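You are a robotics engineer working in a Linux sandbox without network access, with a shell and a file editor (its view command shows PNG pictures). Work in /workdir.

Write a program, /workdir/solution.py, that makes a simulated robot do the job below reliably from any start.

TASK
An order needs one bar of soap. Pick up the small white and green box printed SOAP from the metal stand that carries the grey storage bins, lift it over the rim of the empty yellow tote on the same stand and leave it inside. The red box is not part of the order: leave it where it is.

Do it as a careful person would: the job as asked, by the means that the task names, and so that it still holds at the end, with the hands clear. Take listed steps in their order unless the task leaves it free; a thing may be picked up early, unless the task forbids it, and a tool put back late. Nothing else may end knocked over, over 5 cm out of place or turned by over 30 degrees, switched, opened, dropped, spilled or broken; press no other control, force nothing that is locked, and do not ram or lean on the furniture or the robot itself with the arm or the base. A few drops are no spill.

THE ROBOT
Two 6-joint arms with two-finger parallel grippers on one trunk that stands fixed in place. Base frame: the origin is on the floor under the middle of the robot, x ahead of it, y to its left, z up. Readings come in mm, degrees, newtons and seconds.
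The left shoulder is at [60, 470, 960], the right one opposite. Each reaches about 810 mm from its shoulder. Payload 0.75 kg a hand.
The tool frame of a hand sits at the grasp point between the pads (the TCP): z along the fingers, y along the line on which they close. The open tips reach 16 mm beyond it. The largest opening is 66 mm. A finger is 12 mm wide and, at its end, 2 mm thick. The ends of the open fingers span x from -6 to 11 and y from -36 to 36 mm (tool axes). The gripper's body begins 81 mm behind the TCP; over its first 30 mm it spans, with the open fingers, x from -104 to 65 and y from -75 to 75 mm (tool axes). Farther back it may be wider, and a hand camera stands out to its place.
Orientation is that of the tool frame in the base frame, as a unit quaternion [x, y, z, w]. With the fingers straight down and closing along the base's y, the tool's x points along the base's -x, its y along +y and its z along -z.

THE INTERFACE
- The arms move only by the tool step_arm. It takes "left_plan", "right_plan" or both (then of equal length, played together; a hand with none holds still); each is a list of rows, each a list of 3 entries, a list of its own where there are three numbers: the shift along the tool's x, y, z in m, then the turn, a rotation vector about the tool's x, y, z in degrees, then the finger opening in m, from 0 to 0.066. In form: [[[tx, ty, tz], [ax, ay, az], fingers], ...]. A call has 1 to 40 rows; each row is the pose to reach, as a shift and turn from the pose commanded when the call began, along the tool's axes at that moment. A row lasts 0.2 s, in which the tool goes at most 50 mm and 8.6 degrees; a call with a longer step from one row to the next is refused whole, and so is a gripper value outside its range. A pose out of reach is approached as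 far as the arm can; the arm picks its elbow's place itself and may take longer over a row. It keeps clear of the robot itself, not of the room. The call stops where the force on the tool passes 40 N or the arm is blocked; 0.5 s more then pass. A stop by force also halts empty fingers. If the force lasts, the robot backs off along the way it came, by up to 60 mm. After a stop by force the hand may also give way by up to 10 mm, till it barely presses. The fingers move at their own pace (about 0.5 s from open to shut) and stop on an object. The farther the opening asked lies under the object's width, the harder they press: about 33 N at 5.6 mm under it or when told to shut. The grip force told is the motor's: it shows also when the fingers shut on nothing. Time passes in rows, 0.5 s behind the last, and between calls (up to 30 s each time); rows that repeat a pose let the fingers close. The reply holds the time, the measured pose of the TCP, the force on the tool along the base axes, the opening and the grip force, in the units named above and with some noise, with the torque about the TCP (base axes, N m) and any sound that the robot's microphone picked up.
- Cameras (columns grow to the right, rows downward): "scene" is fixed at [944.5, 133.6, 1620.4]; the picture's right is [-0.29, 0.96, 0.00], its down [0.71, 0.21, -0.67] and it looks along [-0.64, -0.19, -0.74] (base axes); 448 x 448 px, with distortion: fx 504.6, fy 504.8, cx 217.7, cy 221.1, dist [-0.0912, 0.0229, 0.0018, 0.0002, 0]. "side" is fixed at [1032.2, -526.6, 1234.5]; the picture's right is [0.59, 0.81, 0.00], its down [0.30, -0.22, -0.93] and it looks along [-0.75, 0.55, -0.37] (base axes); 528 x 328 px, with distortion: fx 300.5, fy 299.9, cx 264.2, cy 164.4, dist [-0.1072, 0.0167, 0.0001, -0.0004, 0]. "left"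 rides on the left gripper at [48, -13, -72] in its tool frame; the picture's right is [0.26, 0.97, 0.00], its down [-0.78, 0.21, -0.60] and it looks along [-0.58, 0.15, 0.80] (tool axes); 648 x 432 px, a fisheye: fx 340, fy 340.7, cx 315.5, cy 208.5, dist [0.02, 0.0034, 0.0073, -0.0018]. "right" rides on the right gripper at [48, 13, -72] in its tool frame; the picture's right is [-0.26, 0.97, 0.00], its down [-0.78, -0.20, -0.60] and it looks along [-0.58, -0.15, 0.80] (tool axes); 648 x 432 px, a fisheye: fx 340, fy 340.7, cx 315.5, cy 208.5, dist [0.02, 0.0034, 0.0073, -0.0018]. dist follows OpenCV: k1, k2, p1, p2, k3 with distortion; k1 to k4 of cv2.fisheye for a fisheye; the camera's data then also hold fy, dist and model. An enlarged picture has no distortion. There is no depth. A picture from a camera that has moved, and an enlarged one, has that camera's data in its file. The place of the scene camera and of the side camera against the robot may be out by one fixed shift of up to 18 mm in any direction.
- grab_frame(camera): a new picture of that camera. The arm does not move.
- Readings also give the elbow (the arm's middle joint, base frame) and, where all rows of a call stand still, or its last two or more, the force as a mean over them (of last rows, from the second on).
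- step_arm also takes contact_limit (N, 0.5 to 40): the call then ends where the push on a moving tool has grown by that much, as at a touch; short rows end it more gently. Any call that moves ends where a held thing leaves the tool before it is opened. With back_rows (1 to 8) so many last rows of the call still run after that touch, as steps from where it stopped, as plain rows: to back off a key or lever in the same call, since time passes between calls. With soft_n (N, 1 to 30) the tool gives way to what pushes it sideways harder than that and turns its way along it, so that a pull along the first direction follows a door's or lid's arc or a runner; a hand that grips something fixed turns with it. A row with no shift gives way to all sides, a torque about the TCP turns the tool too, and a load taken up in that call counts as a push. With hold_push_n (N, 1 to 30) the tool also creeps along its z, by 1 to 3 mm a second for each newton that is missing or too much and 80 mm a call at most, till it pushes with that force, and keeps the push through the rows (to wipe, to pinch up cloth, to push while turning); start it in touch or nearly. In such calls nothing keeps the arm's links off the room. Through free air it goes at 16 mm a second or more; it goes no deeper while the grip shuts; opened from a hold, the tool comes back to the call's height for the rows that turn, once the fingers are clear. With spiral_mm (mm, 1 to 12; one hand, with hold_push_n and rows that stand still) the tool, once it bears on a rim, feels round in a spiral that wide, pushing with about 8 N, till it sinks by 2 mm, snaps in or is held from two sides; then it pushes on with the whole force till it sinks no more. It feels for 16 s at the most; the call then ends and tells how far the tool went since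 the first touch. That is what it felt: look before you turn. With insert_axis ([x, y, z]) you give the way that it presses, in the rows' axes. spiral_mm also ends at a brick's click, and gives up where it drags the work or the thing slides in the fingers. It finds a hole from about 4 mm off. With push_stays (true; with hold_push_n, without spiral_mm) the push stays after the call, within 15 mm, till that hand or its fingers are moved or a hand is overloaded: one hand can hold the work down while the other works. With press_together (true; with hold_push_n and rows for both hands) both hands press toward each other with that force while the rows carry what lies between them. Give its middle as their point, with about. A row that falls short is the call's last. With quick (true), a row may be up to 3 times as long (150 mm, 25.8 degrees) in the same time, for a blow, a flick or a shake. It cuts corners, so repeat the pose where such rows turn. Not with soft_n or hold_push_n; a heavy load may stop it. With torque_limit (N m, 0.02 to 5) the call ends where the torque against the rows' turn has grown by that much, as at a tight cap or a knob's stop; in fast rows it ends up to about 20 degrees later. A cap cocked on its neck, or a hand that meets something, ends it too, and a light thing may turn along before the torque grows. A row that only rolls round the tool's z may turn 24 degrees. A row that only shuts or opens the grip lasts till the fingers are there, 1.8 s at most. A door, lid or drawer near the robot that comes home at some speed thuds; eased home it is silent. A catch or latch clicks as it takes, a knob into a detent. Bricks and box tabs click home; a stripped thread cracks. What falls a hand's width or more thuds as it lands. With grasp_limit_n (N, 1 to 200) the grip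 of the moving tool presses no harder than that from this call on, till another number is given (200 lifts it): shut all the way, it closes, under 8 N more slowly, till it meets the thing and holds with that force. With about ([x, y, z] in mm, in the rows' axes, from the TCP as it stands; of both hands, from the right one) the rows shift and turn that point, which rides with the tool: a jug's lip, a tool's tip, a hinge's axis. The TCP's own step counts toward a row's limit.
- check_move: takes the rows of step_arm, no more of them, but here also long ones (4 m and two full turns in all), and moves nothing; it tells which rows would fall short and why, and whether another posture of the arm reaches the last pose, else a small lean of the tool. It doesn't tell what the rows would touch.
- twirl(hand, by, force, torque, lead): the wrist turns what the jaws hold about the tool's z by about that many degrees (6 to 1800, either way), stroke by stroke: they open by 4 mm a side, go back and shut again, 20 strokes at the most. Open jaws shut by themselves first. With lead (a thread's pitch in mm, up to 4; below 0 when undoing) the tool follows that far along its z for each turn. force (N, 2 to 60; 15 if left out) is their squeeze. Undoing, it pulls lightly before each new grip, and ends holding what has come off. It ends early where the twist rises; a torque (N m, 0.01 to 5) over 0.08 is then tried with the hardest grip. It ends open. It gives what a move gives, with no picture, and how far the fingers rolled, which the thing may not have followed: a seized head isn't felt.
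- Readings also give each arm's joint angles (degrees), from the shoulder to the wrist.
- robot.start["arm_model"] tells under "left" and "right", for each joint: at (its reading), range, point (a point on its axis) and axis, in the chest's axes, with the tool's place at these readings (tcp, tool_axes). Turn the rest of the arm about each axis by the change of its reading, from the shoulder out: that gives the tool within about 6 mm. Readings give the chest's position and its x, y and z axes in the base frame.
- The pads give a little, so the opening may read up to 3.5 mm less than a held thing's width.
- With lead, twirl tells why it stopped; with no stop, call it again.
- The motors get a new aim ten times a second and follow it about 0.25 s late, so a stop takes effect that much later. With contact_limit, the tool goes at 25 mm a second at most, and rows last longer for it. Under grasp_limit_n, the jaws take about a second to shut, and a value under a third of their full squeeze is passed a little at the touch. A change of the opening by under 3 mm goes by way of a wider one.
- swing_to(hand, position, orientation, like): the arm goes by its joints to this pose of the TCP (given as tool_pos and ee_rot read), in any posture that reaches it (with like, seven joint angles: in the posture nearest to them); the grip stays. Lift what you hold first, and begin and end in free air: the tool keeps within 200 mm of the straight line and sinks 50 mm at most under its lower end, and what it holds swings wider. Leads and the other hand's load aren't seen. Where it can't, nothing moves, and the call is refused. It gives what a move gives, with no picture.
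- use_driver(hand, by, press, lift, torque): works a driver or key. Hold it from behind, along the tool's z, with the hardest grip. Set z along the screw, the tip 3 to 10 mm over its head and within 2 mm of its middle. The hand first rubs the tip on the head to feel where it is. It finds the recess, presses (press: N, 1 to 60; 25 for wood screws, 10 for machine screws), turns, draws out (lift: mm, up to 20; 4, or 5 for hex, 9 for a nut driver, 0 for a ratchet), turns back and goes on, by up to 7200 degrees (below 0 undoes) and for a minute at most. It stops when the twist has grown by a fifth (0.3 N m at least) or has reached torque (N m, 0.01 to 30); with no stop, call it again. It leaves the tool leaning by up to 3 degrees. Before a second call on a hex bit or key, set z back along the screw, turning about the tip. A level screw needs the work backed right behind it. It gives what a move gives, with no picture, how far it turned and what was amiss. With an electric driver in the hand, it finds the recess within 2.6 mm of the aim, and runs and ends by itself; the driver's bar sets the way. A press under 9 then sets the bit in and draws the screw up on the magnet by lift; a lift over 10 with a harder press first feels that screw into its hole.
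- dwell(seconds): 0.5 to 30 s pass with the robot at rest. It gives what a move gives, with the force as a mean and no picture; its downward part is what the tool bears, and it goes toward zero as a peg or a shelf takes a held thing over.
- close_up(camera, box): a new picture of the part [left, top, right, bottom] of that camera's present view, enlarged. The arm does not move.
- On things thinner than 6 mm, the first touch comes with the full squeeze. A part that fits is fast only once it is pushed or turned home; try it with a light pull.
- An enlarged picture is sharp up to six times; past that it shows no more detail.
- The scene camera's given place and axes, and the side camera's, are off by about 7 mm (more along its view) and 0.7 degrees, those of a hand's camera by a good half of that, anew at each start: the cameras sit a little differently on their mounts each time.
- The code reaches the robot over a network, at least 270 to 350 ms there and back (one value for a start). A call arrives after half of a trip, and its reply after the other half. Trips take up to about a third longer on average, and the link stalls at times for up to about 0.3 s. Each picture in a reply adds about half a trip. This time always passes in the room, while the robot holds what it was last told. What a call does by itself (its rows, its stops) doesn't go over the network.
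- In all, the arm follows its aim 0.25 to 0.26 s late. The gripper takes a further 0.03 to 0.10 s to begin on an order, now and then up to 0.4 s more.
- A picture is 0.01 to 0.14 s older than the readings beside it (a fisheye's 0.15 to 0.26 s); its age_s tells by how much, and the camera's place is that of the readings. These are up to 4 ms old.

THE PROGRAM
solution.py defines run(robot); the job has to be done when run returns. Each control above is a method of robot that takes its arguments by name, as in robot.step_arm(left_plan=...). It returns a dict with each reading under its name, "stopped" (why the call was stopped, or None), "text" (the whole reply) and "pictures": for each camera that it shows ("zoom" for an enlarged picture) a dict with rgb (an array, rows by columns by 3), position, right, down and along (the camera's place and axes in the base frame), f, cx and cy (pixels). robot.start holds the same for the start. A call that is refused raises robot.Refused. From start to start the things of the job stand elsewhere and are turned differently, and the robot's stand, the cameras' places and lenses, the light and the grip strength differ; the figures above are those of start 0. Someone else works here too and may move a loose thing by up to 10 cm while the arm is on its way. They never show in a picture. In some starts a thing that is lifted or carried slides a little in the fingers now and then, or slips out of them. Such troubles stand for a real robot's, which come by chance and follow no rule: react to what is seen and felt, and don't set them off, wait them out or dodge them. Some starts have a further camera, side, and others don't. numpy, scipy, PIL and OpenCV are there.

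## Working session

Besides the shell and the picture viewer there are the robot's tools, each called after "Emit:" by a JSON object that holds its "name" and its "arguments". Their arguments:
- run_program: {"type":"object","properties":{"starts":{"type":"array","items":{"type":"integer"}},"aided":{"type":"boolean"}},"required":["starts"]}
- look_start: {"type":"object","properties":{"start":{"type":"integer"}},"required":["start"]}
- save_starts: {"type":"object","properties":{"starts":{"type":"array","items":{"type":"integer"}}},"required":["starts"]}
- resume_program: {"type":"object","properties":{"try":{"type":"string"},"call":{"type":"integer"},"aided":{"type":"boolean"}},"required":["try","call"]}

Start 0 reads:
time: 0.0
left_tool_pos: [280.8, 74.2, 1105.5]
left_ee_rot: [0.001, 1.0, 0.005, -0.003]
left_force: [0.0, 0.4, 0.2]
left_wrist_torque: [0.07, 0.01, 0.0]
left_opening: 65.9
left_grip_force: 0.1
left_joint angles: [60.8, 22.4, 0.0, 50.0, 0.1, 108.2, 60.7]
left_elbow: [143.1, 322.0, 1215.1]
right_tool_pos: [335.9, -249.9, 1106.5]
right_ee_rot: [-0.001, 1.0, -0.003, -0.003]
right_force: [-0.3, 0.1, -1.4]
right_wrist_torque: [0.04, -0.05, 0.0]
right_opening: 65.9
right_grip_force: 0.0
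right_joint angles: [38.6, -0.2, 0.0, 81.4, -0.1, 99.4, 38.4]
right_elbow: [106.0, -434.0, 1259.8]
chest position: [0.0, -0.1, 959.9]
chest axes: [[1.0, 0.0, 0.0], [0.0, 1.0, 0.0], [0.0, 0.0, 1.0]]
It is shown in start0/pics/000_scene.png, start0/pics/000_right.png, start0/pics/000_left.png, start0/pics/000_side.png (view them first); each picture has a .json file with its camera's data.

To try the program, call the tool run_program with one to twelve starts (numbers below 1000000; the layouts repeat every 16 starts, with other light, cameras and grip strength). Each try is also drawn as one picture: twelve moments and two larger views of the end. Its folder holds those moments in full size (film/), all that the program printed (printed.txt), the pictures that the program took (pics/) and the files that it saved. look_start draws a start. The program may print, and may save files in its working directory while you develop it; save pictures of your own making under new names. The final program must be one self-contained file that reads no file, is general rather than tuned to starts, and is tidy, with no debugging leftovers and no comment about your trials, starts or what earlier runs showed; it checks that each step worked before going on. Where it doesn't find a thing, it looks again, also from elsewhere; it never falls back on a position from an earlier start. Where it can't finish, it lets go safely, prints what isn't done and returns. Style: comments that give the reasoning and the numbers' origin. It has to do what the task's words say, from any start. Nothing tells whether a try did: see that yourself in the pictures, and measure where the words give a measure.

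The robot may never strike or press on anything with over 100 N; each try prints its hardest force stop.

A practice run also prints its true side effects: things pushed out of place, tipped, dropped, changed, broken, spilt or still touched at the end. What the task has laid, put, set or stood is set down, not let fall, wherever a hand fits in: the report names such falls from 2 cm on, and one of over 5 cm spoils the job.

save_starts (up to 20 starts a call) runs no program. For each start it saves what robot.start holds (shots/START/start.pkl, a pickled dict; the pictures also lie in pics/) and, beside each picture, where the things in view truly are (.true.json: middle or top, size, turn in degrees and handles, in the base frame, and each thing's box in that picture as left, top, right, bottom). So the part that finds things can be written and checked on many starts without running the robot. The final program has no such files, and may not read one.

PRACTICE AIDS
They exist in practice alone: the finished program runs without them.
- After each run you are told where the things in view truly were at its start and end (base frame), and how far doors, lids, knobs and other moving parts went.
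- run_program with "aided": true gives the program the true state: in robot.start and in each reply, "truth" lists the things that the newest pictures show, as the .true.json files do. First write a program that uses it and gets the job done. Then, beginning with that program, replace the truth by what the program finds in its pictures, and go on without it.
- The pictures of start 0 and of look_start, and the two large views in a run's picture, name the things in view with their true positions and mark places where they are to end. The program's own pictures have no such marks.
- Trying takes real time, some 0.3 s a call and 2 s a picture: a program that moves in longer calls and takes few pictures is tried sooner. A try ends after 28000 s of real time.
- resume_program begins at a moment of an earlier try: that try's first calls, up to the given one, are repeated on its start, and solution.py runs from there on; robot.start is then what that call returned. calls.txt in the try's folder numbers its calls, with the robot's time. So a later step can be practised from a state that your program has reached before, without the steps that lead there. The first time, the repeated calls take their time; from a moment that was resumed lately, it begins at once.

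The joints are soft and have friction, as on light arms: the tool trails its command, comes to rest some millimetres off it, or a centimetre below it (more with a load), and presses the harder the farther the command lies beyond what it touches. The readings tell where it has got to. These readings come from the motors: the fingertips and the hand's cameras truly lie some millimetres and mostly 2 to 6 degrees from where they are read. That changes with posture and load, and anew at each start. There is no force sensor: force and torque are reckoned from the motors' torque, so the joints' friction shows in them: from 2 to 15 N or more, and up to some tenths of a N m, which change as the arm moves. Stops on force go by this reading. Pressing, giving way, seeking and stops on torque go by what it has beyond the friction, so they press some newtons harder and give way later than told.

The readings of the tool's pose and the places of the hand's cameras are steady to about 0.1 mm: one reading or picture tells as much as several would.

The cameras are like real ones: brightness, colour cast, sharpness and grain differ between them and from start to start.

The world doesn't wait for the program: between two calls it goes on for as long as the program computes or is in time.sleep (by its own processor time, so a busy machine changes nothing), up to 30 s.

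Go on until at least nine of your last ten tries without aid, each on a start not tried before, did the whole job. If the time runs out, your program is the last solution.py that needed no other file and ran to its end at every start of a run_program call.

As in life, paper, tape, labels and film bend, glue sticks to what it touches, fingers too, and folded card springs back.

```bash
cd /workdir; ls -laR . | head -50; for f in start0/pics/*.json; do echo $f; cat $f; echo; done; nproc; python3 -c "import cv2, scipy, numpy; print(cv2.__version__, scipy.__version__, numpy.__version__)"
```

```text
.:
total 16
drwxr-xr-x  4 agent agent 4096 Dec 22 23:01 .
drwxr-xr-x 22 root  root  4096 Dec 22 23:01 ..
drwxr-xr-x  2 agent agent 4096 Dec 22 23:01 pics
drwxr-xr-x  3 agent agent 4096 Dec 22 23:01 start0

./pics:
total 8
drwxr-xr-x 2 agent agent 4096 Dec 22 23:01 .
drwxr-xr-x 4 agent agent 4096 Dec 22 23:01 ..

./start0:
total 12
drwxr-xr-x 3 agent agent 4096 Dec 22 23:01 .
drwxr-xr-x 4 agent agent 4096 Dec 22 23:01 ..
drwxr-xr-x 2 agent agent 4096 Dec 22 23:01 pics

./start0/pics:
total 1164
drwxr-xr-x 2 agent agent   4096 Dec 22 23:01 .
drwxr-xr-x 3 agent agent   4096 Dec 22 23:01 ..
-rw-r--r-- 1 agent agent    268 Jan  1  1970 000_left.json
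-rw-r--r-- 1 agent agent 339709 Jan  1  1970 000_left.png
-rw-r--r-- 1 agent agent    270 Jan  1  1970 000_right.json
-rw-r--r-- 1 agent agent 313486 Jan  1  1970 000_right.png
-rw-r--r-- 1 agent agent    272 Jan  1  1970 000_scene.json
-rw-r--r-- 1 agent agent 271217 Jan  1  1970 000_scene.png
-rw-r--r-- 1 agent agent    275 Jan  1  1970 000_side.json
-rw-r--r-- 1 agent agent 236868 Jan  1  1970 000_side.png
start0/pics/000_left.json
{"position": [233.1, 60.7, 1178.2], "right": [-0.2552, 0.9668, 0.0102], "down": [0.7795, 0.1995, 0.5937], "along": [0.572, 0.1594, -0.8046], "f": 340.0, "cx": 315.5, "cy": 208.5, "fy": 340.7, "dist": [0.02, 0.0034, 0.0073, -0.0018], "model": "fisheye", "age_s": 0.223}
start0/pics/000_right.json
{"position": [288.2, -237.1, 1179.1], "right": [0.2531, 0.9674, -0.0092], "down": [0.781, -0.1987, 0.5922], "along": [0.5711, -0.157, -0.8057], "f": 340.0, "cx": 315.5, "cy": 208.5, "fy": 340.7, "dist": [0.02, 0.0034, 0.0073, -0.0018], "model": "fisheye", "age_s": 0.16}
start0/pics/000_scene.json
{"position": [944.5, 133.6, 1620.4], "right": [-0.2895, 0.9572, 0.0], "down": [0.7083, 0.2142, -0.6726], "along": [-0.6438, -0.1947, -0.74], "f": 504.6, "cx": 217.7, "cy": 221.1, "fy": 504.8, "dist": [-0.0912, 0.0229, 0.0018, 0.0002, 0], "model": "radial", "age_s": 0.114}
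start0/pics/000_side.json
{"position": [1032.2, -526.6, 1234.5], "right": [0.5907, 0.8069, 0.0], "down": [0.3013, -0.2206, -0.9277], "along": [-0.7485, 0.548, -0.3734], "f": 300.5, "cx": 264.2, "cy": 164.4, "fy": 299.9, "dist": [-0.1072, 0.0167, 0.0001, -0.0004, 0], "model": "radial", "age_s": 0.105}
2
4.12.0 1.16.1 2.3.5
```

View /workdir/start0/pics/000_scene.png

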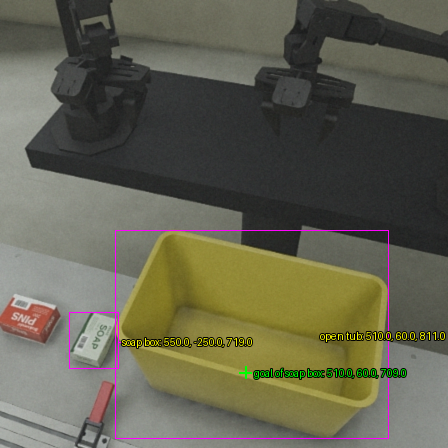

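View /workdir/start0/pics/000_right.png

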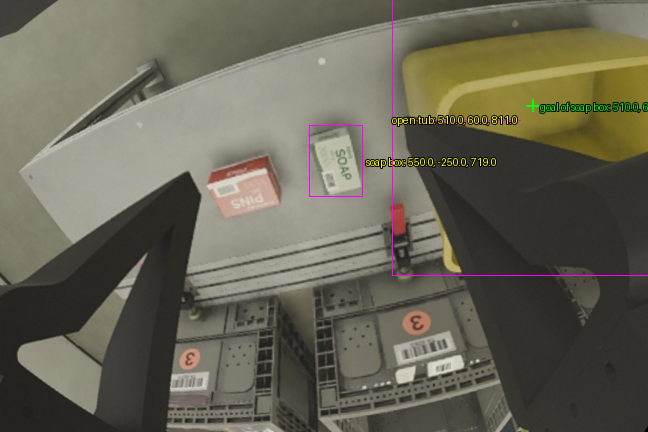

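View /workdir/start0/pics/000_left.png

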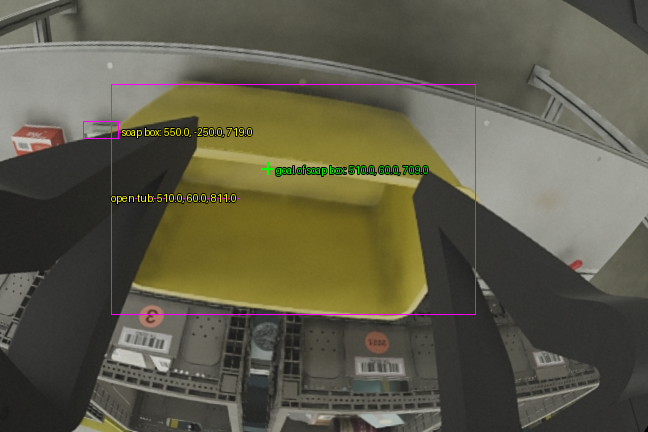

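View /workdir/start0/pics/000_side.png

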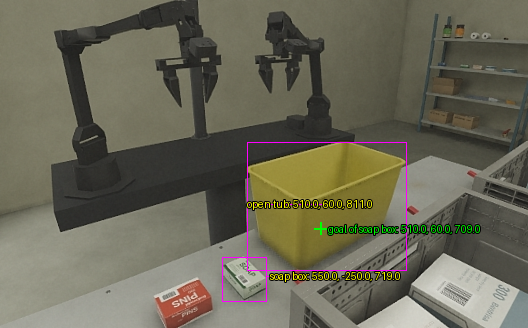

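Emit:
{"name": "save_starts", "arguments": {"starts": [0,1,2,3,4,5,6,7,8,9,10,11,12,13,14,15,16,17,18,19]}}

```text
shots/0: start.pkl, pics/000_scene.true.json, pics/000_right.true.json, pics/000_left.true.json, pics/000_side.true.json
shots/1: start.pkl, pics/000_scene.true.json, pics/000_right.true.json, pics/000_left.true.json, pics/000_side.true.json
shots/2: start.pkl, pics/000_scene.true.json, pics/000_right.true.json, pics/000_left.true.json, pics/000_side.true.json
shots/3: start.pkl, pics/000_scene.true.json, pics/000_right.true.json, pics/000_left.true.json, pics/000_side.true.json
shots/4: start.pkl, pics/000_scene.true.json, pics/000_right.true.json, pics/000_left.true.json, pics/000_side.true.json
shots/5: start.pkl, pics/000_scene.true.json, pics/000_right.true.json, pics/000_left.true.json, pics/000_side.true.json
shots/6: start.pkl, pics/000_scene.true.json, pics/000_right.true.json, pics/000_left.true.json, pics/000_side.true.json
shots/7: start.pkl, pics/000_scene.true.json, pics/000_right.true.json, pics/000_left.true.json, pics/000_side.true.json
shots/8: start.pkl, pics/000_scene.true.json, pics/000_right.true.json, pics/000_left.true.json, pics/000_side.true.json
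shots/9: start.pkl, pics/000_scene.true.json, pics/000_right.true.json, pics/000_left.true.json, pics/000_side.true.json
shots/10: start.pkl, pics/000_scene.true.json, pics/000_right.true.json, pics/000_left.true.json, pics/000_side.true.json
shots/11: start.pkl, pics/000_scene.true.json, pics/000_right.true.json, pics/000_left.true.json, pics/000_side.true.json
shots/12: start.pkl, pics/000_scene.true.json, pics/000_right.true.json, pics/000_left.true.json, pics/000_side.true.json
shots/13: start.pkl, pics/000_scene.true.json, pics/000_right.true.json, pics/000_left.true.json, pics/000_side.true.json
shots/14: start.pkl, pics/000_scene.true.json, pics/000_right.true.json, pics/000_left.true.json, pics/000_side.true.json
shots/15: start.pkl, pics/000_scene.true.json, pics/000_right.true.json, pics/000_left.true.json, pics/000_side.true.json
shots/16: start.pkl, pics/000_scene.true.json, pics/000_right.true.json, pics/000_left.true.json, pics/000_side.true.json
shots/17: start.pkl, pics/000_scene.true.json, pics/000_right.true.json, pics/000_left.true.json, pics/000_side.true.json
shots/18: start.pkl, pics/000_scene.true.json, pics/000_right.true.json, pics/000_left.true.json, pics/000_side.true.json
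shots/19: start.pkl, pics/000_scene.true.json, pics/000_right.true.json, pics/000_left.true.json, pics/000_side.true.json
```

```bash
cd /workdir; ls -R shots/0; cat shots/0/pics/*.true.json; python3 - <<'E'
import pickle, pprint
s=pickle.load(open('shots/0/start.pkl','rb'))
for k,v in s.items():
    if k=='pictures':
        for c,p in v.items():
            print(c,{a:(b if a!='rgb' else b.shape) for a,b in p.items()})
    else:
        print(k); pprint.pprint(v,width=200)
E
```

```text
shots/0:
pics
start.pkl

shots/0/pics:
000_left.json
000_left.png
000_left.true.json
000_right.json
000_right.png
000_right.true.json
000_scene.json
000_scene.png
000_scene.true.json
000_side.json
000_side.png
000_side.true.json
{"time_s": 0.0, "things": [{"name": "soap box", "centre": [550.0, -250.0, 719.0], "size": [95.0, 60.0, 35.0], "yaw": 0.0, "tilt": 0, "foot_top_z": [702.0, 737.0], "box": [83, 121, 118, 138]}, {"name": "open tub", "centre": [510.0, 60.0, 811.0], "size": [230.0, 400.0, 218.0], "yaw": 0.0, "tilt": 0, "foot_top_z": [702.0, 920.0], "box": [111, 84, 475, 314]}]}{"time_s": 0.0, "things": [{"name": "soap box", "centre": [550.0, -250.0, 719.0], "size": [95.0, 60.0, 35.0], "yaw": 0.0, "tilt": 0, "foot_top_z": [702.0, 737.0], "box": [309, 125, 362, 196]}, {"name": "open tub", "centre": [510.0, 60.0, 811.0], "size": [230.0, 400.0, 218.0], "yaw": 0.0, "tilt": 0, "foot_top_z": [702.0, 920.0], "box": [392, -38, 716, 275]}]}{"time_s": 0.0, "things": [{"name": "soap box", "centre": [550.0, -250.0, 719.0], "size": [95.0, 60.0, 35.0], "yaw": 0.0, "tilt": 0, "foot_top_z": [702.0, 737.0], "box": [69, 312, 118, 368]}, {"name": "open tub", "centre": [510.0, 60.0, 811.0], "size": [230.0, 400.0, 218.0], "yaw": 0.0, "tilt": 0, "foot_top_z": [702.0, 920.0], "box": [115, 230, 388, 438]}]}{"time_s":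 0.0, "things": [{"name": "soap box", "centre": [550.0, -250.0, 719.0], "size": [95.0, 60.0, 35.0], "yaw": 0.0, "tilt": 0, "foot_top_z": [702.0, 737.0], "box": [222, 257, 266, 301]}, {"name": "open tub", "centre": [510.0, 60.0, 811.0], "size": [230.0, 400.0, 218.0], "yaw": 0.0, "tilt": 0, "foot_top_z": [702.0, 920.0], "box": [247, 142, 406, 270]}]}stopped
None
text
('time: 0.0\n'
 'left_tool_pos: [280.8, 74.2, 1105.5]\n'
 'left_ee_rot: [0.001, 1.0, 0.005, -0.003]\n'
 'left_force: [0.0, 0.4, 0.2]\n'
 'left_wrist_torque: [0.07, 0.01, 0.0]\n'
 'left_opening: 65.9\n'
 'left_grip_force: 0.1\n'
 'left_joint angles: [60.8, 22.4, 0.0, 50.0, 0.1, 108.2, 60.7]\n'
 'left_elbow: [143.1, 322.0, 1215.1]\n'
 'right_tool_pos: [335.9, -249.9, 1106.5]\n'
 'right_ee_rot: [-0.001, 1.0, -0.003, -0.003]\n'
 'right_force: [-0.3, 0.1, -1.4]\n'
 'right_wrist_torque: [0.04, -0.05, 0.0]\n'
 'right_opening: 65.9\n'
 'right_grip_force: 0.0\n'
 'right_joint angles: [38.6, -0.2, 0.0, 81.4, -0.1, 99.4, 38.4]\n'
 'right_elbow: [106.0, -434.0, 1259.8]\n'
 'chest position: [0.0, -0.1, 959.9]\n'
 'chest axes: [[1.0, 0.0, 0.0], [0.0, 1.0, 0.0], [0.0, 0.0, 1.0]]')
time
0.0
left_tool_pos
[280.8, 74.2, 1105.5]
left_ee_rot
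[0.001, 1.0, 0.005, -0.003]
left_force
[0.0, 0.4, 0.2]
left_wrist_torque
[0.07, 0.01, 0.0]
left_opening
65.9
left_grip_force
0.1
left_joint angles
[60.8, 22.4, 0.0, 50.0, 0.1, 108.2, 60.7]
left_elbow
[143.1, 322.0, 1215.1]
right_tool_pos
[335.9, -249.9, 1106.5]
right_ee_rot
[-0.001, 1.0, -0.003, -0.003]
right_force
[-0.3, 0.1, -1.4]
right_wrist_torque
[0.04, -0.05, 0.0]
right_opening
65.9
right_grip_force
0.0
right_joint angles
[38.6, -0.2, 0.0, 81.4, -0.1, 99.4, 38.4]
right_elbow
[106.0, -434.0, 1259.8]
chest position
[0.0, -0.1, 959.9]
chest axes
[[1.0, 0.0, 0.0], [0.0, 1.0, 0.0], [0.0, 0.0, 1.0]]
scene {'position': array([ 944.5,  133.6, 1620.4]), 'right': array([-0.2895,  0.9572,  0.    ]), 'down': array([ 0.7083,  0.2142, -0.6726]), 'along': array([-0.6438, -0.1947, -0.74  ]), 'f': 504.6, 'cx': 217.7, 'cy': 221.1, 'fy': 504.8, 'dist': array([-0.0912,  0.0229,  0.0018,  0.0002,  0.    ]), 'model': 'radial', 'age_s': 0.114, 'rgb': (448, 448, 3)}
right {'position': array([ 288.2, -237.1, 1179.1]), 'right': array([ 0.2531,  0.9674, -0.0092]), 'down': array([ 0.781 , -0.1987,  0.5922]), 'along': array([ 0.5711, -0.157 , -0.8057]), 'f': 340.0, 'cx': 315.5, 'cy': 208.5, 'fy': 340.7, 'dist': array([ 0.02  ,  0.0034,  0.0073, -0.0018]), 'model': 'fisheye', 'age_s': 0.16, 'rgb': (432, 648, 3)}
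left {'position': array([ 233.1,   60.7, 1178.2]), 'right': array([-0.2552,  0.9668,  0.0102]), 'down': array([0.7795, 0.1995, 0.5937]), 'along': array([ 0.572 ,  0.1594, -0.8046]), 'f': 340.0, 'cx': 315.5, 'cy': 208.5, 'fy': 340.7, 'dist': array([ 0.02  ,  0.0034,  0.0073, -0.0018]), 'model': 'fisheye', 'age_s': 0.223, 'rgb': (432, 648, 3)}
side {'position': array([1032.2, -526.6, 1234.5]), 'right': array([0.5907, 0.8069, 0.    ]), 'down': array([ 0.3013, -0.2206, -0.9277]), 'along': array([-0.7485,  0.548 , -0.3734]), 'f': 300.5, 'cx': 264.2, 'cy': 164.4, 'fy': 299.9, 'dist': array([-1.072e-01,  1.670e-02,  1.000e-04, -4.000e-04,  0.000e+00]), 'model': 'radial', 'age_s': 0.105, 'rgb': (328, 528, 3)}
arm_model
{'left': {'at': [60.83, 22.42, 0.0, 49.99, 0.06, 108.22, 60.73],
          'axis': [[0.0, 0.0, -1.0], [0.8731, 0.4875, 0.0], [0.0, 0.0, 0.0], [0.8731, 0.4875, 0.0], [-0.4647, 0.8323, -0.3022], [0.8733, 0.4872, -0.001], [0.0063, -0.0092, 0.9999]],
          'point': [[60.0, 470.0, -48.0], [60.0, 470.0, 0.0], [60.0, 470.0, 0.0], [142.6, 322.0, 254.6], [235.5, 155.6, 315.1], [282.0, 72.3, 345.3], [281.4, 73.3, 240.5]],
          'range': [[-175.0, 175.0], [-104.0, 70.0], [0.0, 0.0], [2.0, 178.0], [-175.0, 175.0], [-105.0, 126.0], [-175.0, 175.0]],
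          'slides': [False, False, False, False, False, False, False],
          'tcp': [280.8, 74.2, 145.5],
          'tool_axes': [[-1.0, 0.0012, 0.0055], [0.0012, 1.0, 0.0092], [-0.0055, 0.0092, -0.9999]]},
 'right': {'at': [38.64, -0.23, 0.0, 81.41, -0.06, 99.41, 38.44],
           'axis': [[0.0, 0.0, 1.0], [-0.6244, 0.7811, 0.0], [0.0, 0.0, 0.0], [-0.6244, 0.7811, 0.0], [0.7719, 0.617, 0.1533], [-0.6243, 0.7812, -0.001], [-0.0076, -0.0073, -0.9999]],
           'point': [[60.0, -470.0, -48.1], [60.0, -470.0, 0.0], [60.0, -470.0, 0.0], [105.6, -433.6, 300.2], [260.0, -310.2, 330.9], [337.1, -248.5, 346.2], [336.4, -249.2, 241.5]],
           'range': [[-175.0, 175.0], [-104.0, 70.0], [0.0, 0.0], [2.0, 178.0], [-175.0, 175.0], [-105.0, 126.0], [-175.0, 175.0]],
           'slides': [False, False, False, False, False, False, False],
           'tcp': [335.7, -249.9, 146.5],
           'tool_axes': [[-1.0, -0.0025, 0.0068], [-0.0025, 1.0, -0.0073], [-0.0068, -0.0073, -1.0]]}}
```

```bash
cd /workdir; mkdir -p dev; python3 - <<'E'
import pickle, json, glob, numpy as np, cv2
ims={'scene':[], 'right':[], 'left':[], 'side':[]}
for i in range(20):
    s=pickle.load(open(f'shots/{i}/start.pkl','rb'))
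    th={}
    for f in glob.glob(f'shots/{i}/pics/*.true.json'):
        for t in json.load(open(f))['things']:
            th[t['name']]=t
    print(i, list(s['pictures']), s['left_tool_pos'], s['right_tool_pos'], s['chest position'], s['pictures']['scene']['position'])
    for n,t in th.items(): print('    ',n,t['centre'],t['size'],t['yaw'],t['tilt'],t['foot_top_z'])
    for c in ims:
        if c in s['pictures']:
            im=s['pictures'][c]['rgb'][:,:,::-1].copy()
            cv2.putText(im,str(i),(5,30),0,1,(0,0,255),2)
            ims[c].append(im)
for c,l in ims.items():
    l=l[:16]
    h,w=l[0].shape[:2]
    l=[cv2.resize(x,(w,h)) for x in l]
    while len(l)%4: l.append(np.zeros_like(l[0]))
    m=np.vstack([np.hstack(l[k:k+4]) for k in range(0,len(l),4)])
    if m.shape[1]>2000: m=cv2.resize(m,None,fx=2000/m.shape[1],fy=2000/m.shape[1],interpolation=cv2.INTER_AREA)
    cv2.imwrite(f'dev/m_{c}.png',m)
E
```

```text
0 ['scene', 'right', 'left', 'side'] [280.8, 74.2, 1105.5] [335.9, -249.9, 1106.5] [0.0, -0.1, 959.9] [ 944.5  133.6 1620.4]
     soap box [550.0, -250.0, 719.0] [95.0, 60.0, 35.0] 0.0 0 [702.0, 737.0]
     open tub [510.0, 60.0, 811.0] [230.0, 400.0, 218.0] 0.0 0 [702.0, 920.0]
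1 ['scene', 'right', 'left', 'side'] [282.2, 68.9, 1105.5] [314.3, -164.3, 1105.9] [0.1, -0.0, 959.9] [1147.3 -167.2 1446.5]
     soap box [600.0, -250.0, 719.0] [95.0, 60.0, 35.0] 0.0 0 [702.0, 737.0]
     open tub [560.0, 60.0, 811.0] [230.0, 400.0, 218.0] 0.0 0 [702.0, 920.0]
2 ['scene', 'right', 'left', 'side'] [282.3, 68.4, 1104.8] [302.3, -184.1, 1144.2] [-0.0, -0.0, 960.0] [1006.3  166.2 1610.4]
     soap box [600.0, -200.0, 719.0] [95.0, 60.0, 35.0] 0.0 0 [702.0, 737.0]
     open tub [560.0, 110.0, 811.0] [230.0, 400.0, 218.0] 0.0 0 [702.0, 920.0]
3 ['scene', 'right', 'left', 'side'] [287.0, 45.8, 1104.7] [294.3, -197.6, 1130.5] [-0.0, 0.1, 960.0] [1154.5  -99.6 1454.6]
     soap box [600.0, -250.0, 719.0] [95.0, 60.0, 35.0] 0.0 0 [702.0, 737.0]
     open tub [560.0, 60.0, 811.0] [230.0, 400.0, 218.0] 0.0 0 [702.0, 920.0]
4 ['scene', 'right', 'left', 'side'] [279.9, 77.3, 1105.0] [284.6, -211.0, 1145.1] [-0.0, -0.0, 960.1] [1149.6  149.8 1906.4]
     soap box [550.0, -250.0, 719.0] [95.0, 60.0, 35.0] 0.0 0 [702.0, 737.0]
     open tub [510.0, 60.0, 811.0] [230.0, 400.0, 218.0] 0.0 0 [702.0, 920.0]
5 ['scene', 'right', 'left', 'side'] [270.6, 103.7, 1105.9] [312.0, -167.4, 1106.5] [-0.2, -0.0, 960.0] [ 821.8 -485.6 1524.8]
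     soap box [600.0, -200.0, 719.0] [95.0, 60.0, 35.0] 0.0 0 [702.0, 737.0]
     open tub [560.0, 110.0, 811.0] [230.0, 400.0, 218.0] 0.0 0 [702.0, 920.0]
6 ['scene', 'right', 'left', 'side'] [287.7, 38.2, 1104.4] [330.7, -256.3, 1106.3] [0.0, -0.1, 960.0] [ 923.  -115.6 1604.7]
     soap box [500.0, -250.0, 719.0] [95.0, 60.0, 35.0] 0.0 0 [702.0, 737.0]
     open tub [460.0, 60.0, 811.0] [230.0, 400.0, 218.0] 0.0 0 [702.0, 920.0]
     stationery box [500.0, -400.0, 724.0] [100.0, 70.0, 45.0] -90.0 0 [702.0, 747.0]
7 ['scene', 'right', 'left', 'side'] [269.6, 108.0, 1105.0] [311.0, -170.3, 1130.4] [0.0, -0.1, 960.1] [ 645.8 -415.1 1598.7]
     soap box [450.0, -200.0, 719.0] [95.0, 60.0, 35.0] 0.0 0 [702.0, 737.0]
     open tub [410.0, 110.0, 811.0] [230.0, 400.0, 218.0] 0.0 0 [702.0, 920.0]
8 ['scene', 'right', 'left', 'side'] [286.9, 45.5, 1104.9] [306.7, -177.4, 1136.2] [-0.0, 0.0, 959.9] [ 587.1 -558.  1594.8]
     soap box [600.0, -250.0, 719.0] [95.0, 60.0, 35.0] 0.0 0 [702.0, 737.0]
     open tub [560.0, 60.0, 811.0] [230.0, 400.0, 218.0] 0.0 0 [702.0, 920.0]
9 ['scene', 'right', 'left', 'side'] [289.2, 30.7, 1104.5] [362.1, -328.8, 1107.0] [0.0, -0.1, 960.1] [-201.1 -371.3 1450.5]
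     soap box [500.0, -300.0, 719.0] [95.0, 60.0, 35.0] 0.0 0 [702.0, 737.0]
     open tub [460.0, 10.0, 811.0] [230.0, 400.0, 218.0] 0.0 0 [702.0, 920.0]
     stationery box [500.0, -450.0, 724.0] [100.0, 70.0, 45.0] -90.0 0 [702.0, 747.0]
10 ['scene', 'right', 'left', 'side'] [288.2, 38.3, 1104.5] [295.0, -196.1, 1106.8] [0.2, -0.2, 960.0] [1014.2  -55.7 1577.5]
     soap box [550.0, -300.0, 719.0] [95.0, 60.0, 35.0] 0.0 0 [702.0, 737.0]
     open tub [510.0, 10.0, 811.0] [230.0, 400.0, 218.0] 0.0 0 [702.0, 920.0]
11 ['scene', 'right', 'left', 'side'] [268.5, 110.5, 1141.0] [309.3, -173.8, 1134.7] [0.1, 0.1, 960.1] [ 923.1 -306.1 1590.2]
     soap box [600.0, -200.0, 719.0] [95.0, 60.0, 35.0] 0.0 0 [702.0, 737.0]
     open tub [560.0, 110.0, 811.0] [230.0, 400.0, 218.0] 0.0 0 [702.0, 920.0]
12 ['scene', 'right', 'left', 'side'] [288.2, 38.9, 1104.5] [301.0, -187.8, 1107.0] [0.0, 0.1, 959.9] [1001.5  -85.7 1583.7]
     soap box [550.0, -250.0, 719.0] [95.0, 60.0, 35.0] 0.0 0 [702.0, 737.0]
     open tub [510.0, 60.0, 811.0] [230.0, 400.0, 218.0] 0.0 0 [702.0, 920.0]
13 ['scene', 'right', 'left', 'side'] [300.6, 470.3, 1157.4] [269.1, -229.8, 1162.3] [-0.1, 0.1, 960.0] [1095.2 -173.3 1587.6]
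     soap box [550.0, -300.0, 719.0] [95.0, 60.0, 35.0] 0.0 0 [702.0, 737.0]
     open tub [510.0, 10.0, 811.0] [230.0, 400.0, 218.0] 0.0 0 [702.0, 920.0]
14 ['scene', 'right', 'left', 'side'] [277.4, 87.0, 1105.2] [290.1, -203.4, 1132.1] [-0.0, -0.1, 960.0] [ 958.8   30.4 1623.9]
     soap box [550.0, -250.0, 719.0] [95.0, 60.0, 35.0] 0.0 0 [702.0, 737.0]
     open tub [510.0, 60.0, 811.0] [230.0, 400.0, 218.0] 0.0 0 [702.0, 920.0]
15 ['scene', 'right', 'left', 'side'] [397.1, 469.5, 1131.6] [310.6, -280.1, 1137.2] [0.1, -0.1, 959.9] [-196.7 -263.4 1599.9]
     soap box [500.0, -300.0, 719.0] [95.0, 60.0, 35.0] 0.0 0 [702.0, 737.0]
     open tub [460.0, 10.0, 811.0] [230.0, 400.0, 218.0] 0.0 0 [702.0, 920.0]
16 ['scene', 'right', 'left', 'side'] [286.2, 49.4, 1105.0] [300.8, -186.6, 1106.2] [-0.1, 0.1, 960.1] [1472.9  -35.5 1544.7]
     soap box [550.0, -250.0, 719.0] [95.0, 60.0, 35.0] 0.0 0 [702.0, 737.0]
     open tub [510.0, 60.0, 811.0] [230.0, 400.0, 218.0] 0.0 0 [702.0, 920.0]
17 ['scene', 'right', 'left', 'side'] [283.6, 63.4, 1105.3] [332.3, -254.5, 1106.9] [0.1, 0.0, 959.9] [1154.3  217.3 1405.8]
     soap box [600.0, -250.0, 719.0] [95.0, 60.0, 35.0] 0.0 0 [702.0, 737.0]
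     open tub [560.0, 60.0, 811.0] [230.0, 400.0, 218.0] 0.0 0 [702.0, 920.0]
18 ['scene', 'right', 'left', 'side'] [268.1, 111.4, 1105.7] [305.1, -179.5, 1106.3] [0.0, -0.1, 960.0] [1218.6 -220.9 1861.6]
     soap box [600.0, -200.0, 719.0] [95.0, 60.0, 35.0] 0.0 0 [702.0, 737.0]
     open tub [560.0, 110.0, 811.0] [230.0, 400.0, 218.0] 0.0 0 [702.0, 920.0]
19 ['scene', 'right', 'left', 'side'] [280.0, 78.0, 1105.3] [334.8, -250.9, 1106.5] [0.0, -0.0, 959.9] [1014.1   18.7 1614.5]
     soap box [600.0, -250.0, 719.0] [95.0, 60.0, 35.0] 0.0 0 [702.0, 737.0]
     open tub [560.0, 60.0, 811.0] [230.0, 400.0, 218.0] 0.0 0 [702.0, 920.0]
```

View /workdir/dev/m_scene.png

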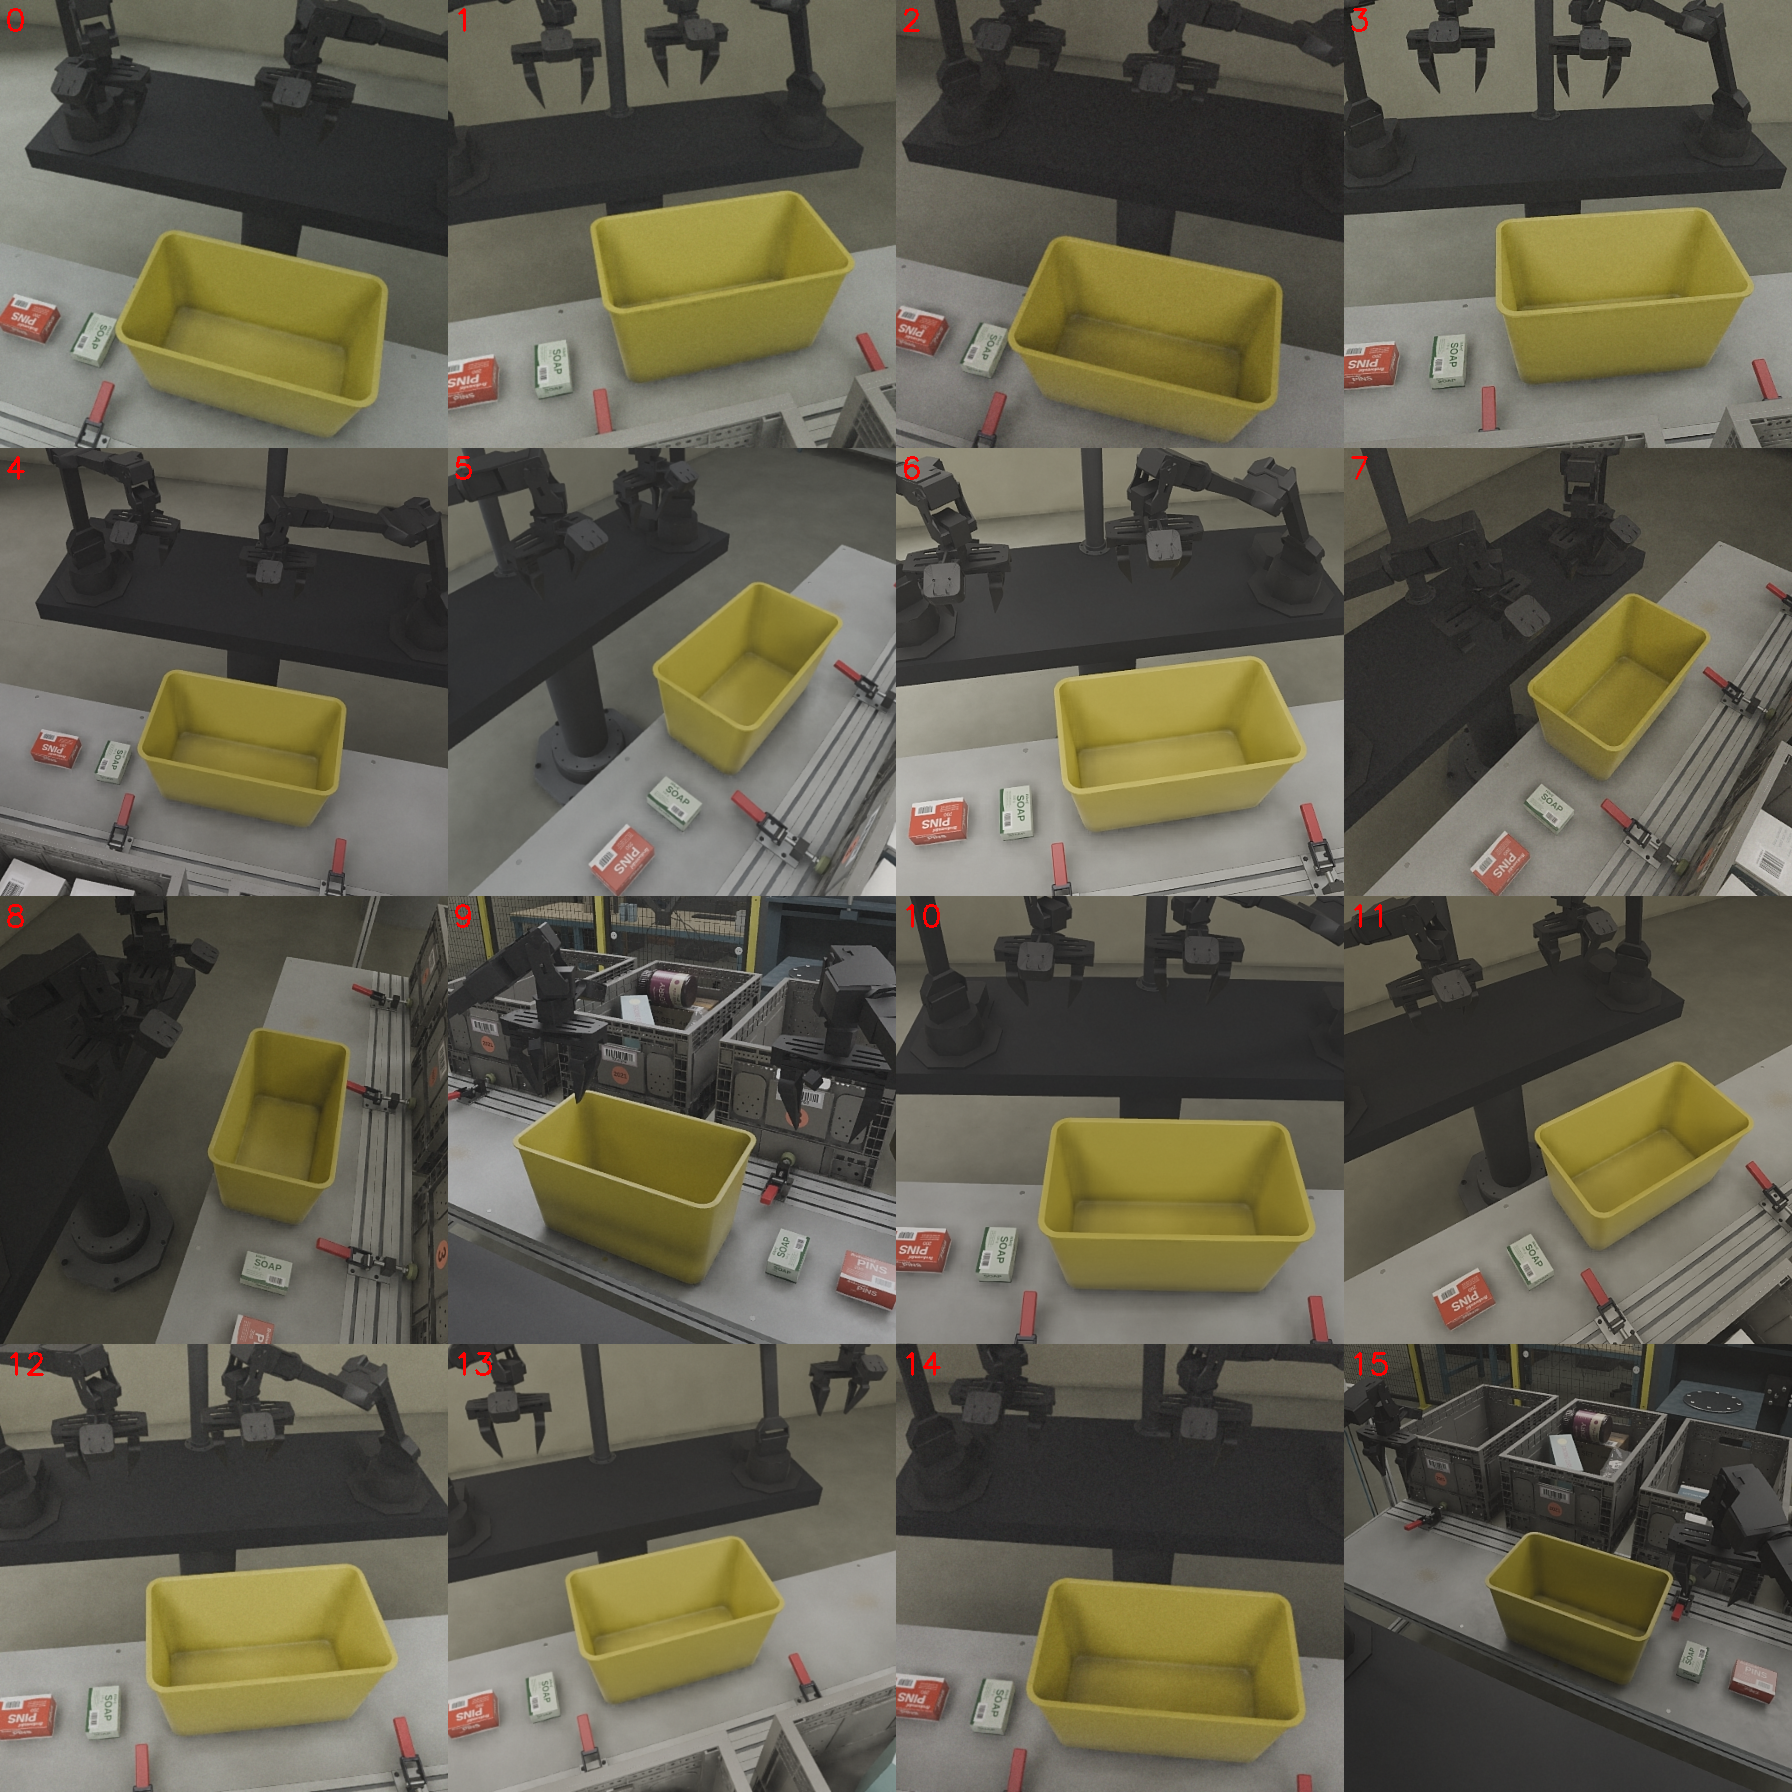

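View /workdir/dev/m_right.png

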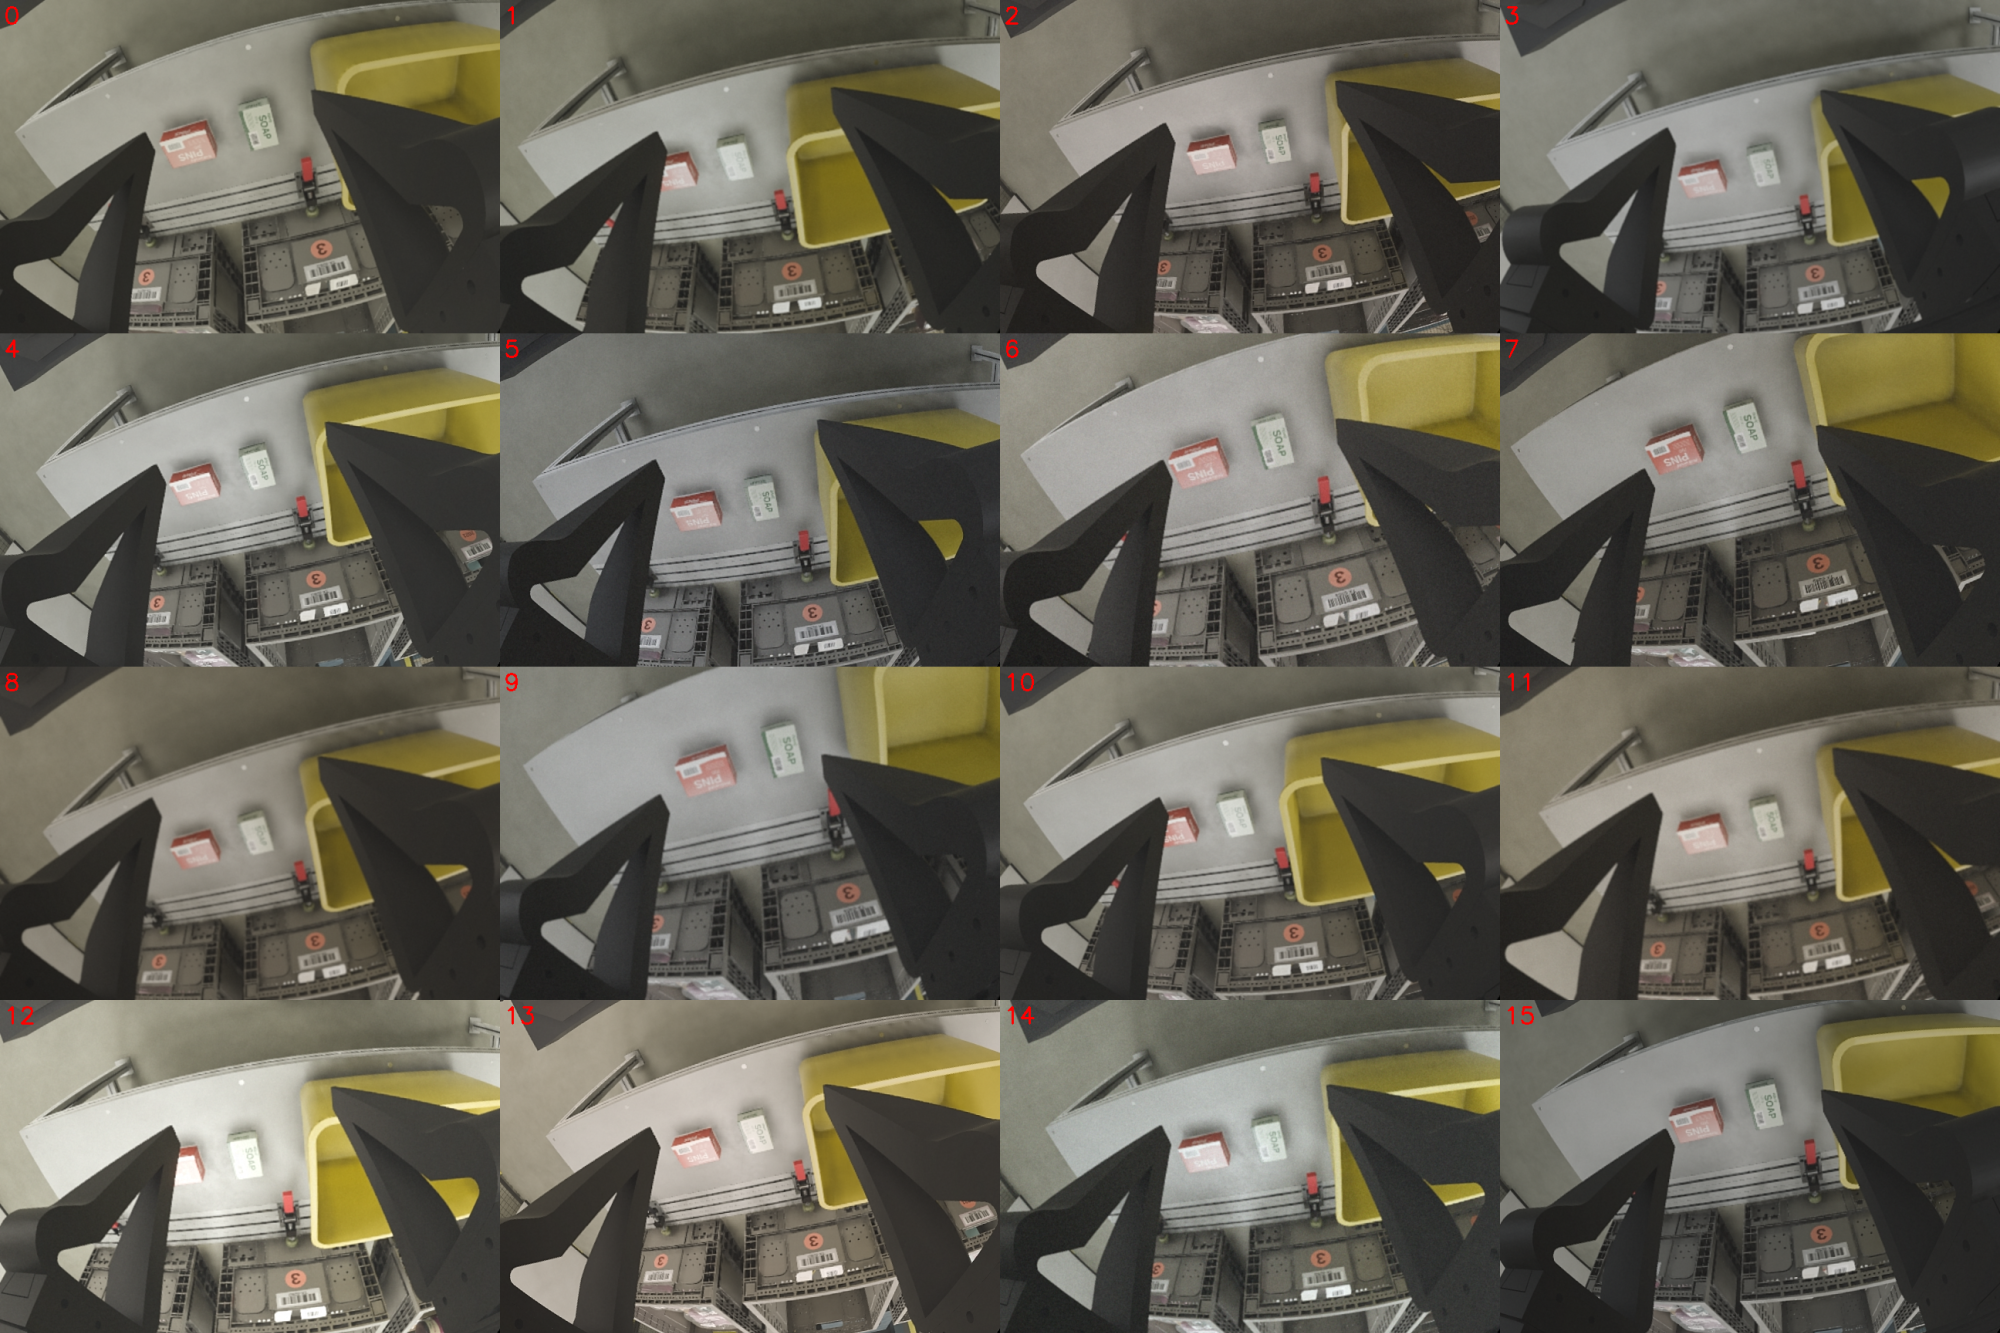

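```bash
cd /workdir; cat > dev/base.py <<'E'
import pickle, numpy as np, cv2
from scipy.spatial.transform import Rotation as Rot
np.set_printoptions(precision=1, suppress=True, linewidth=160)
DOWN=np.diag([-1.,1,-1])
class Bot:
    def __init__(s, robot):
        s.r=robot; s.last=robot.start; s.log=[]; s.open={'left':66.,'right':66.}
        s.cmd={h:s.pose(h) for h in ('left','right')}
    def pose(s,h):
        return np.array(s.last[h+'_tool_pos'],float), Rot.from_quat(s.last[h+'_ee_rot']).as_matrix()
    def note(s,tag,rep):
        s.log.append((tag,rep))
    def rows(s,h,p,R,step=40,ang=7,hold=0,opening=None):
        p0,R0=s.cmd[h]
        d=R0.T@(p-p0); rv=Rot.from_matrix(R0.T@R).as_rotvec(degrees=True)
        n=int(max(1,np.ceil(np.linalg.norm(d)/step),np.ceil(np.linalg.norm(rv)/ang)))
        if opening is not None: s.open[h]=opening
        return [[list(d*min(k,n)/n/1000),list(rv*min(k,n)/n),s.open[h]/1000] for k in range(1,n+1+hold)]
    def go(s,h,p,R,step=40,ang=7,hold=0,opening=None,tag='',**kw):
        p=np.array(p,float)
        rep=s.r.step_arm(**{h+'_plan':s.rows(h,p,R,step,ang,hold,opening)},**kw)
        s.last=rep; s.cmd[h]=(p,R)
        q,Q=s.pose(h)
        print(tag,h,'t',rep['time'],'cmd',p,'err',q-p,'rot',Rot.from_matrix(Q@R.T).as_rotvec(degrees=True),'F',rep[h+'_force'],'open',rep[h+'_opening'],rep[h+'_grip_force'],'J',rep[h+'_joint angles'],'stop',rep['stopped'],list(rep.get('pictures',{})))
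        if rep['stopped']: s.cmd[h]=(q,Q); print(rep['text'])
        s.note(tag,rep)
        return rep
    def grab(s,c,tag=''):
        rep=s.r.grab_frame(camera=c); s.note(tag+':'+c,rep); return rep
    def zoom(s,c,box,tag=''):
        rep=s.r.close_up(camera=c,box=[int(v) for v in box]); s.note(tag+':zoom'+c,rep); return rep
    def save(s):
        pickle.dump((dict(s.r.start),[(t,dict(r)) for t,r in s.log]),open('log.pkl','wb'))
E
cat dev/base.py > solution.py; cat >> solution.py <<'E'
def run(robot):
    b=Bot(robot)
    try:
        print([m for m in dir(robot) if not m.startswith('_')])
        T={t['name']:t for t in robot.start['truth']}
        print(robot.start['truth'])
        c=np.array(T['soap box']['centre'])
        for z in (1000,900,830,790,765):
            b.go('right',[c[0],c[1],z],DOWN,tag=f'z{z}',hold=2)
            r=b.grab('right',f'z{z}')
            if z==1000: print(r['text'], list(r))
        r=b.zoom('right',[200,60,460,260],'z765'); print(r['text'], {k:(v if k!='rgb' else v.shape) for k,v in r['pictures']['zoom'].items()})
        b.grab('side','z765'); b.grab('scene','z765')
        b.zoom('side',[150,100,370,320],'z765')
        p=np.array([c[0],c[1],790.])
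        for dy in (1,2,3,4,6,8,6,4,2,0,-2,-4):
            b.go('right',p+[0,dy,0],DOWN,tag=f'dy{dy}')
        r=robot.check_move(right_plan=b.rows('right',np.array([560,60,1000.]),DOWN,step=400)); print(r['text'], list(r))
    finally:
        b.save()
E
```

```text
(no output)
```

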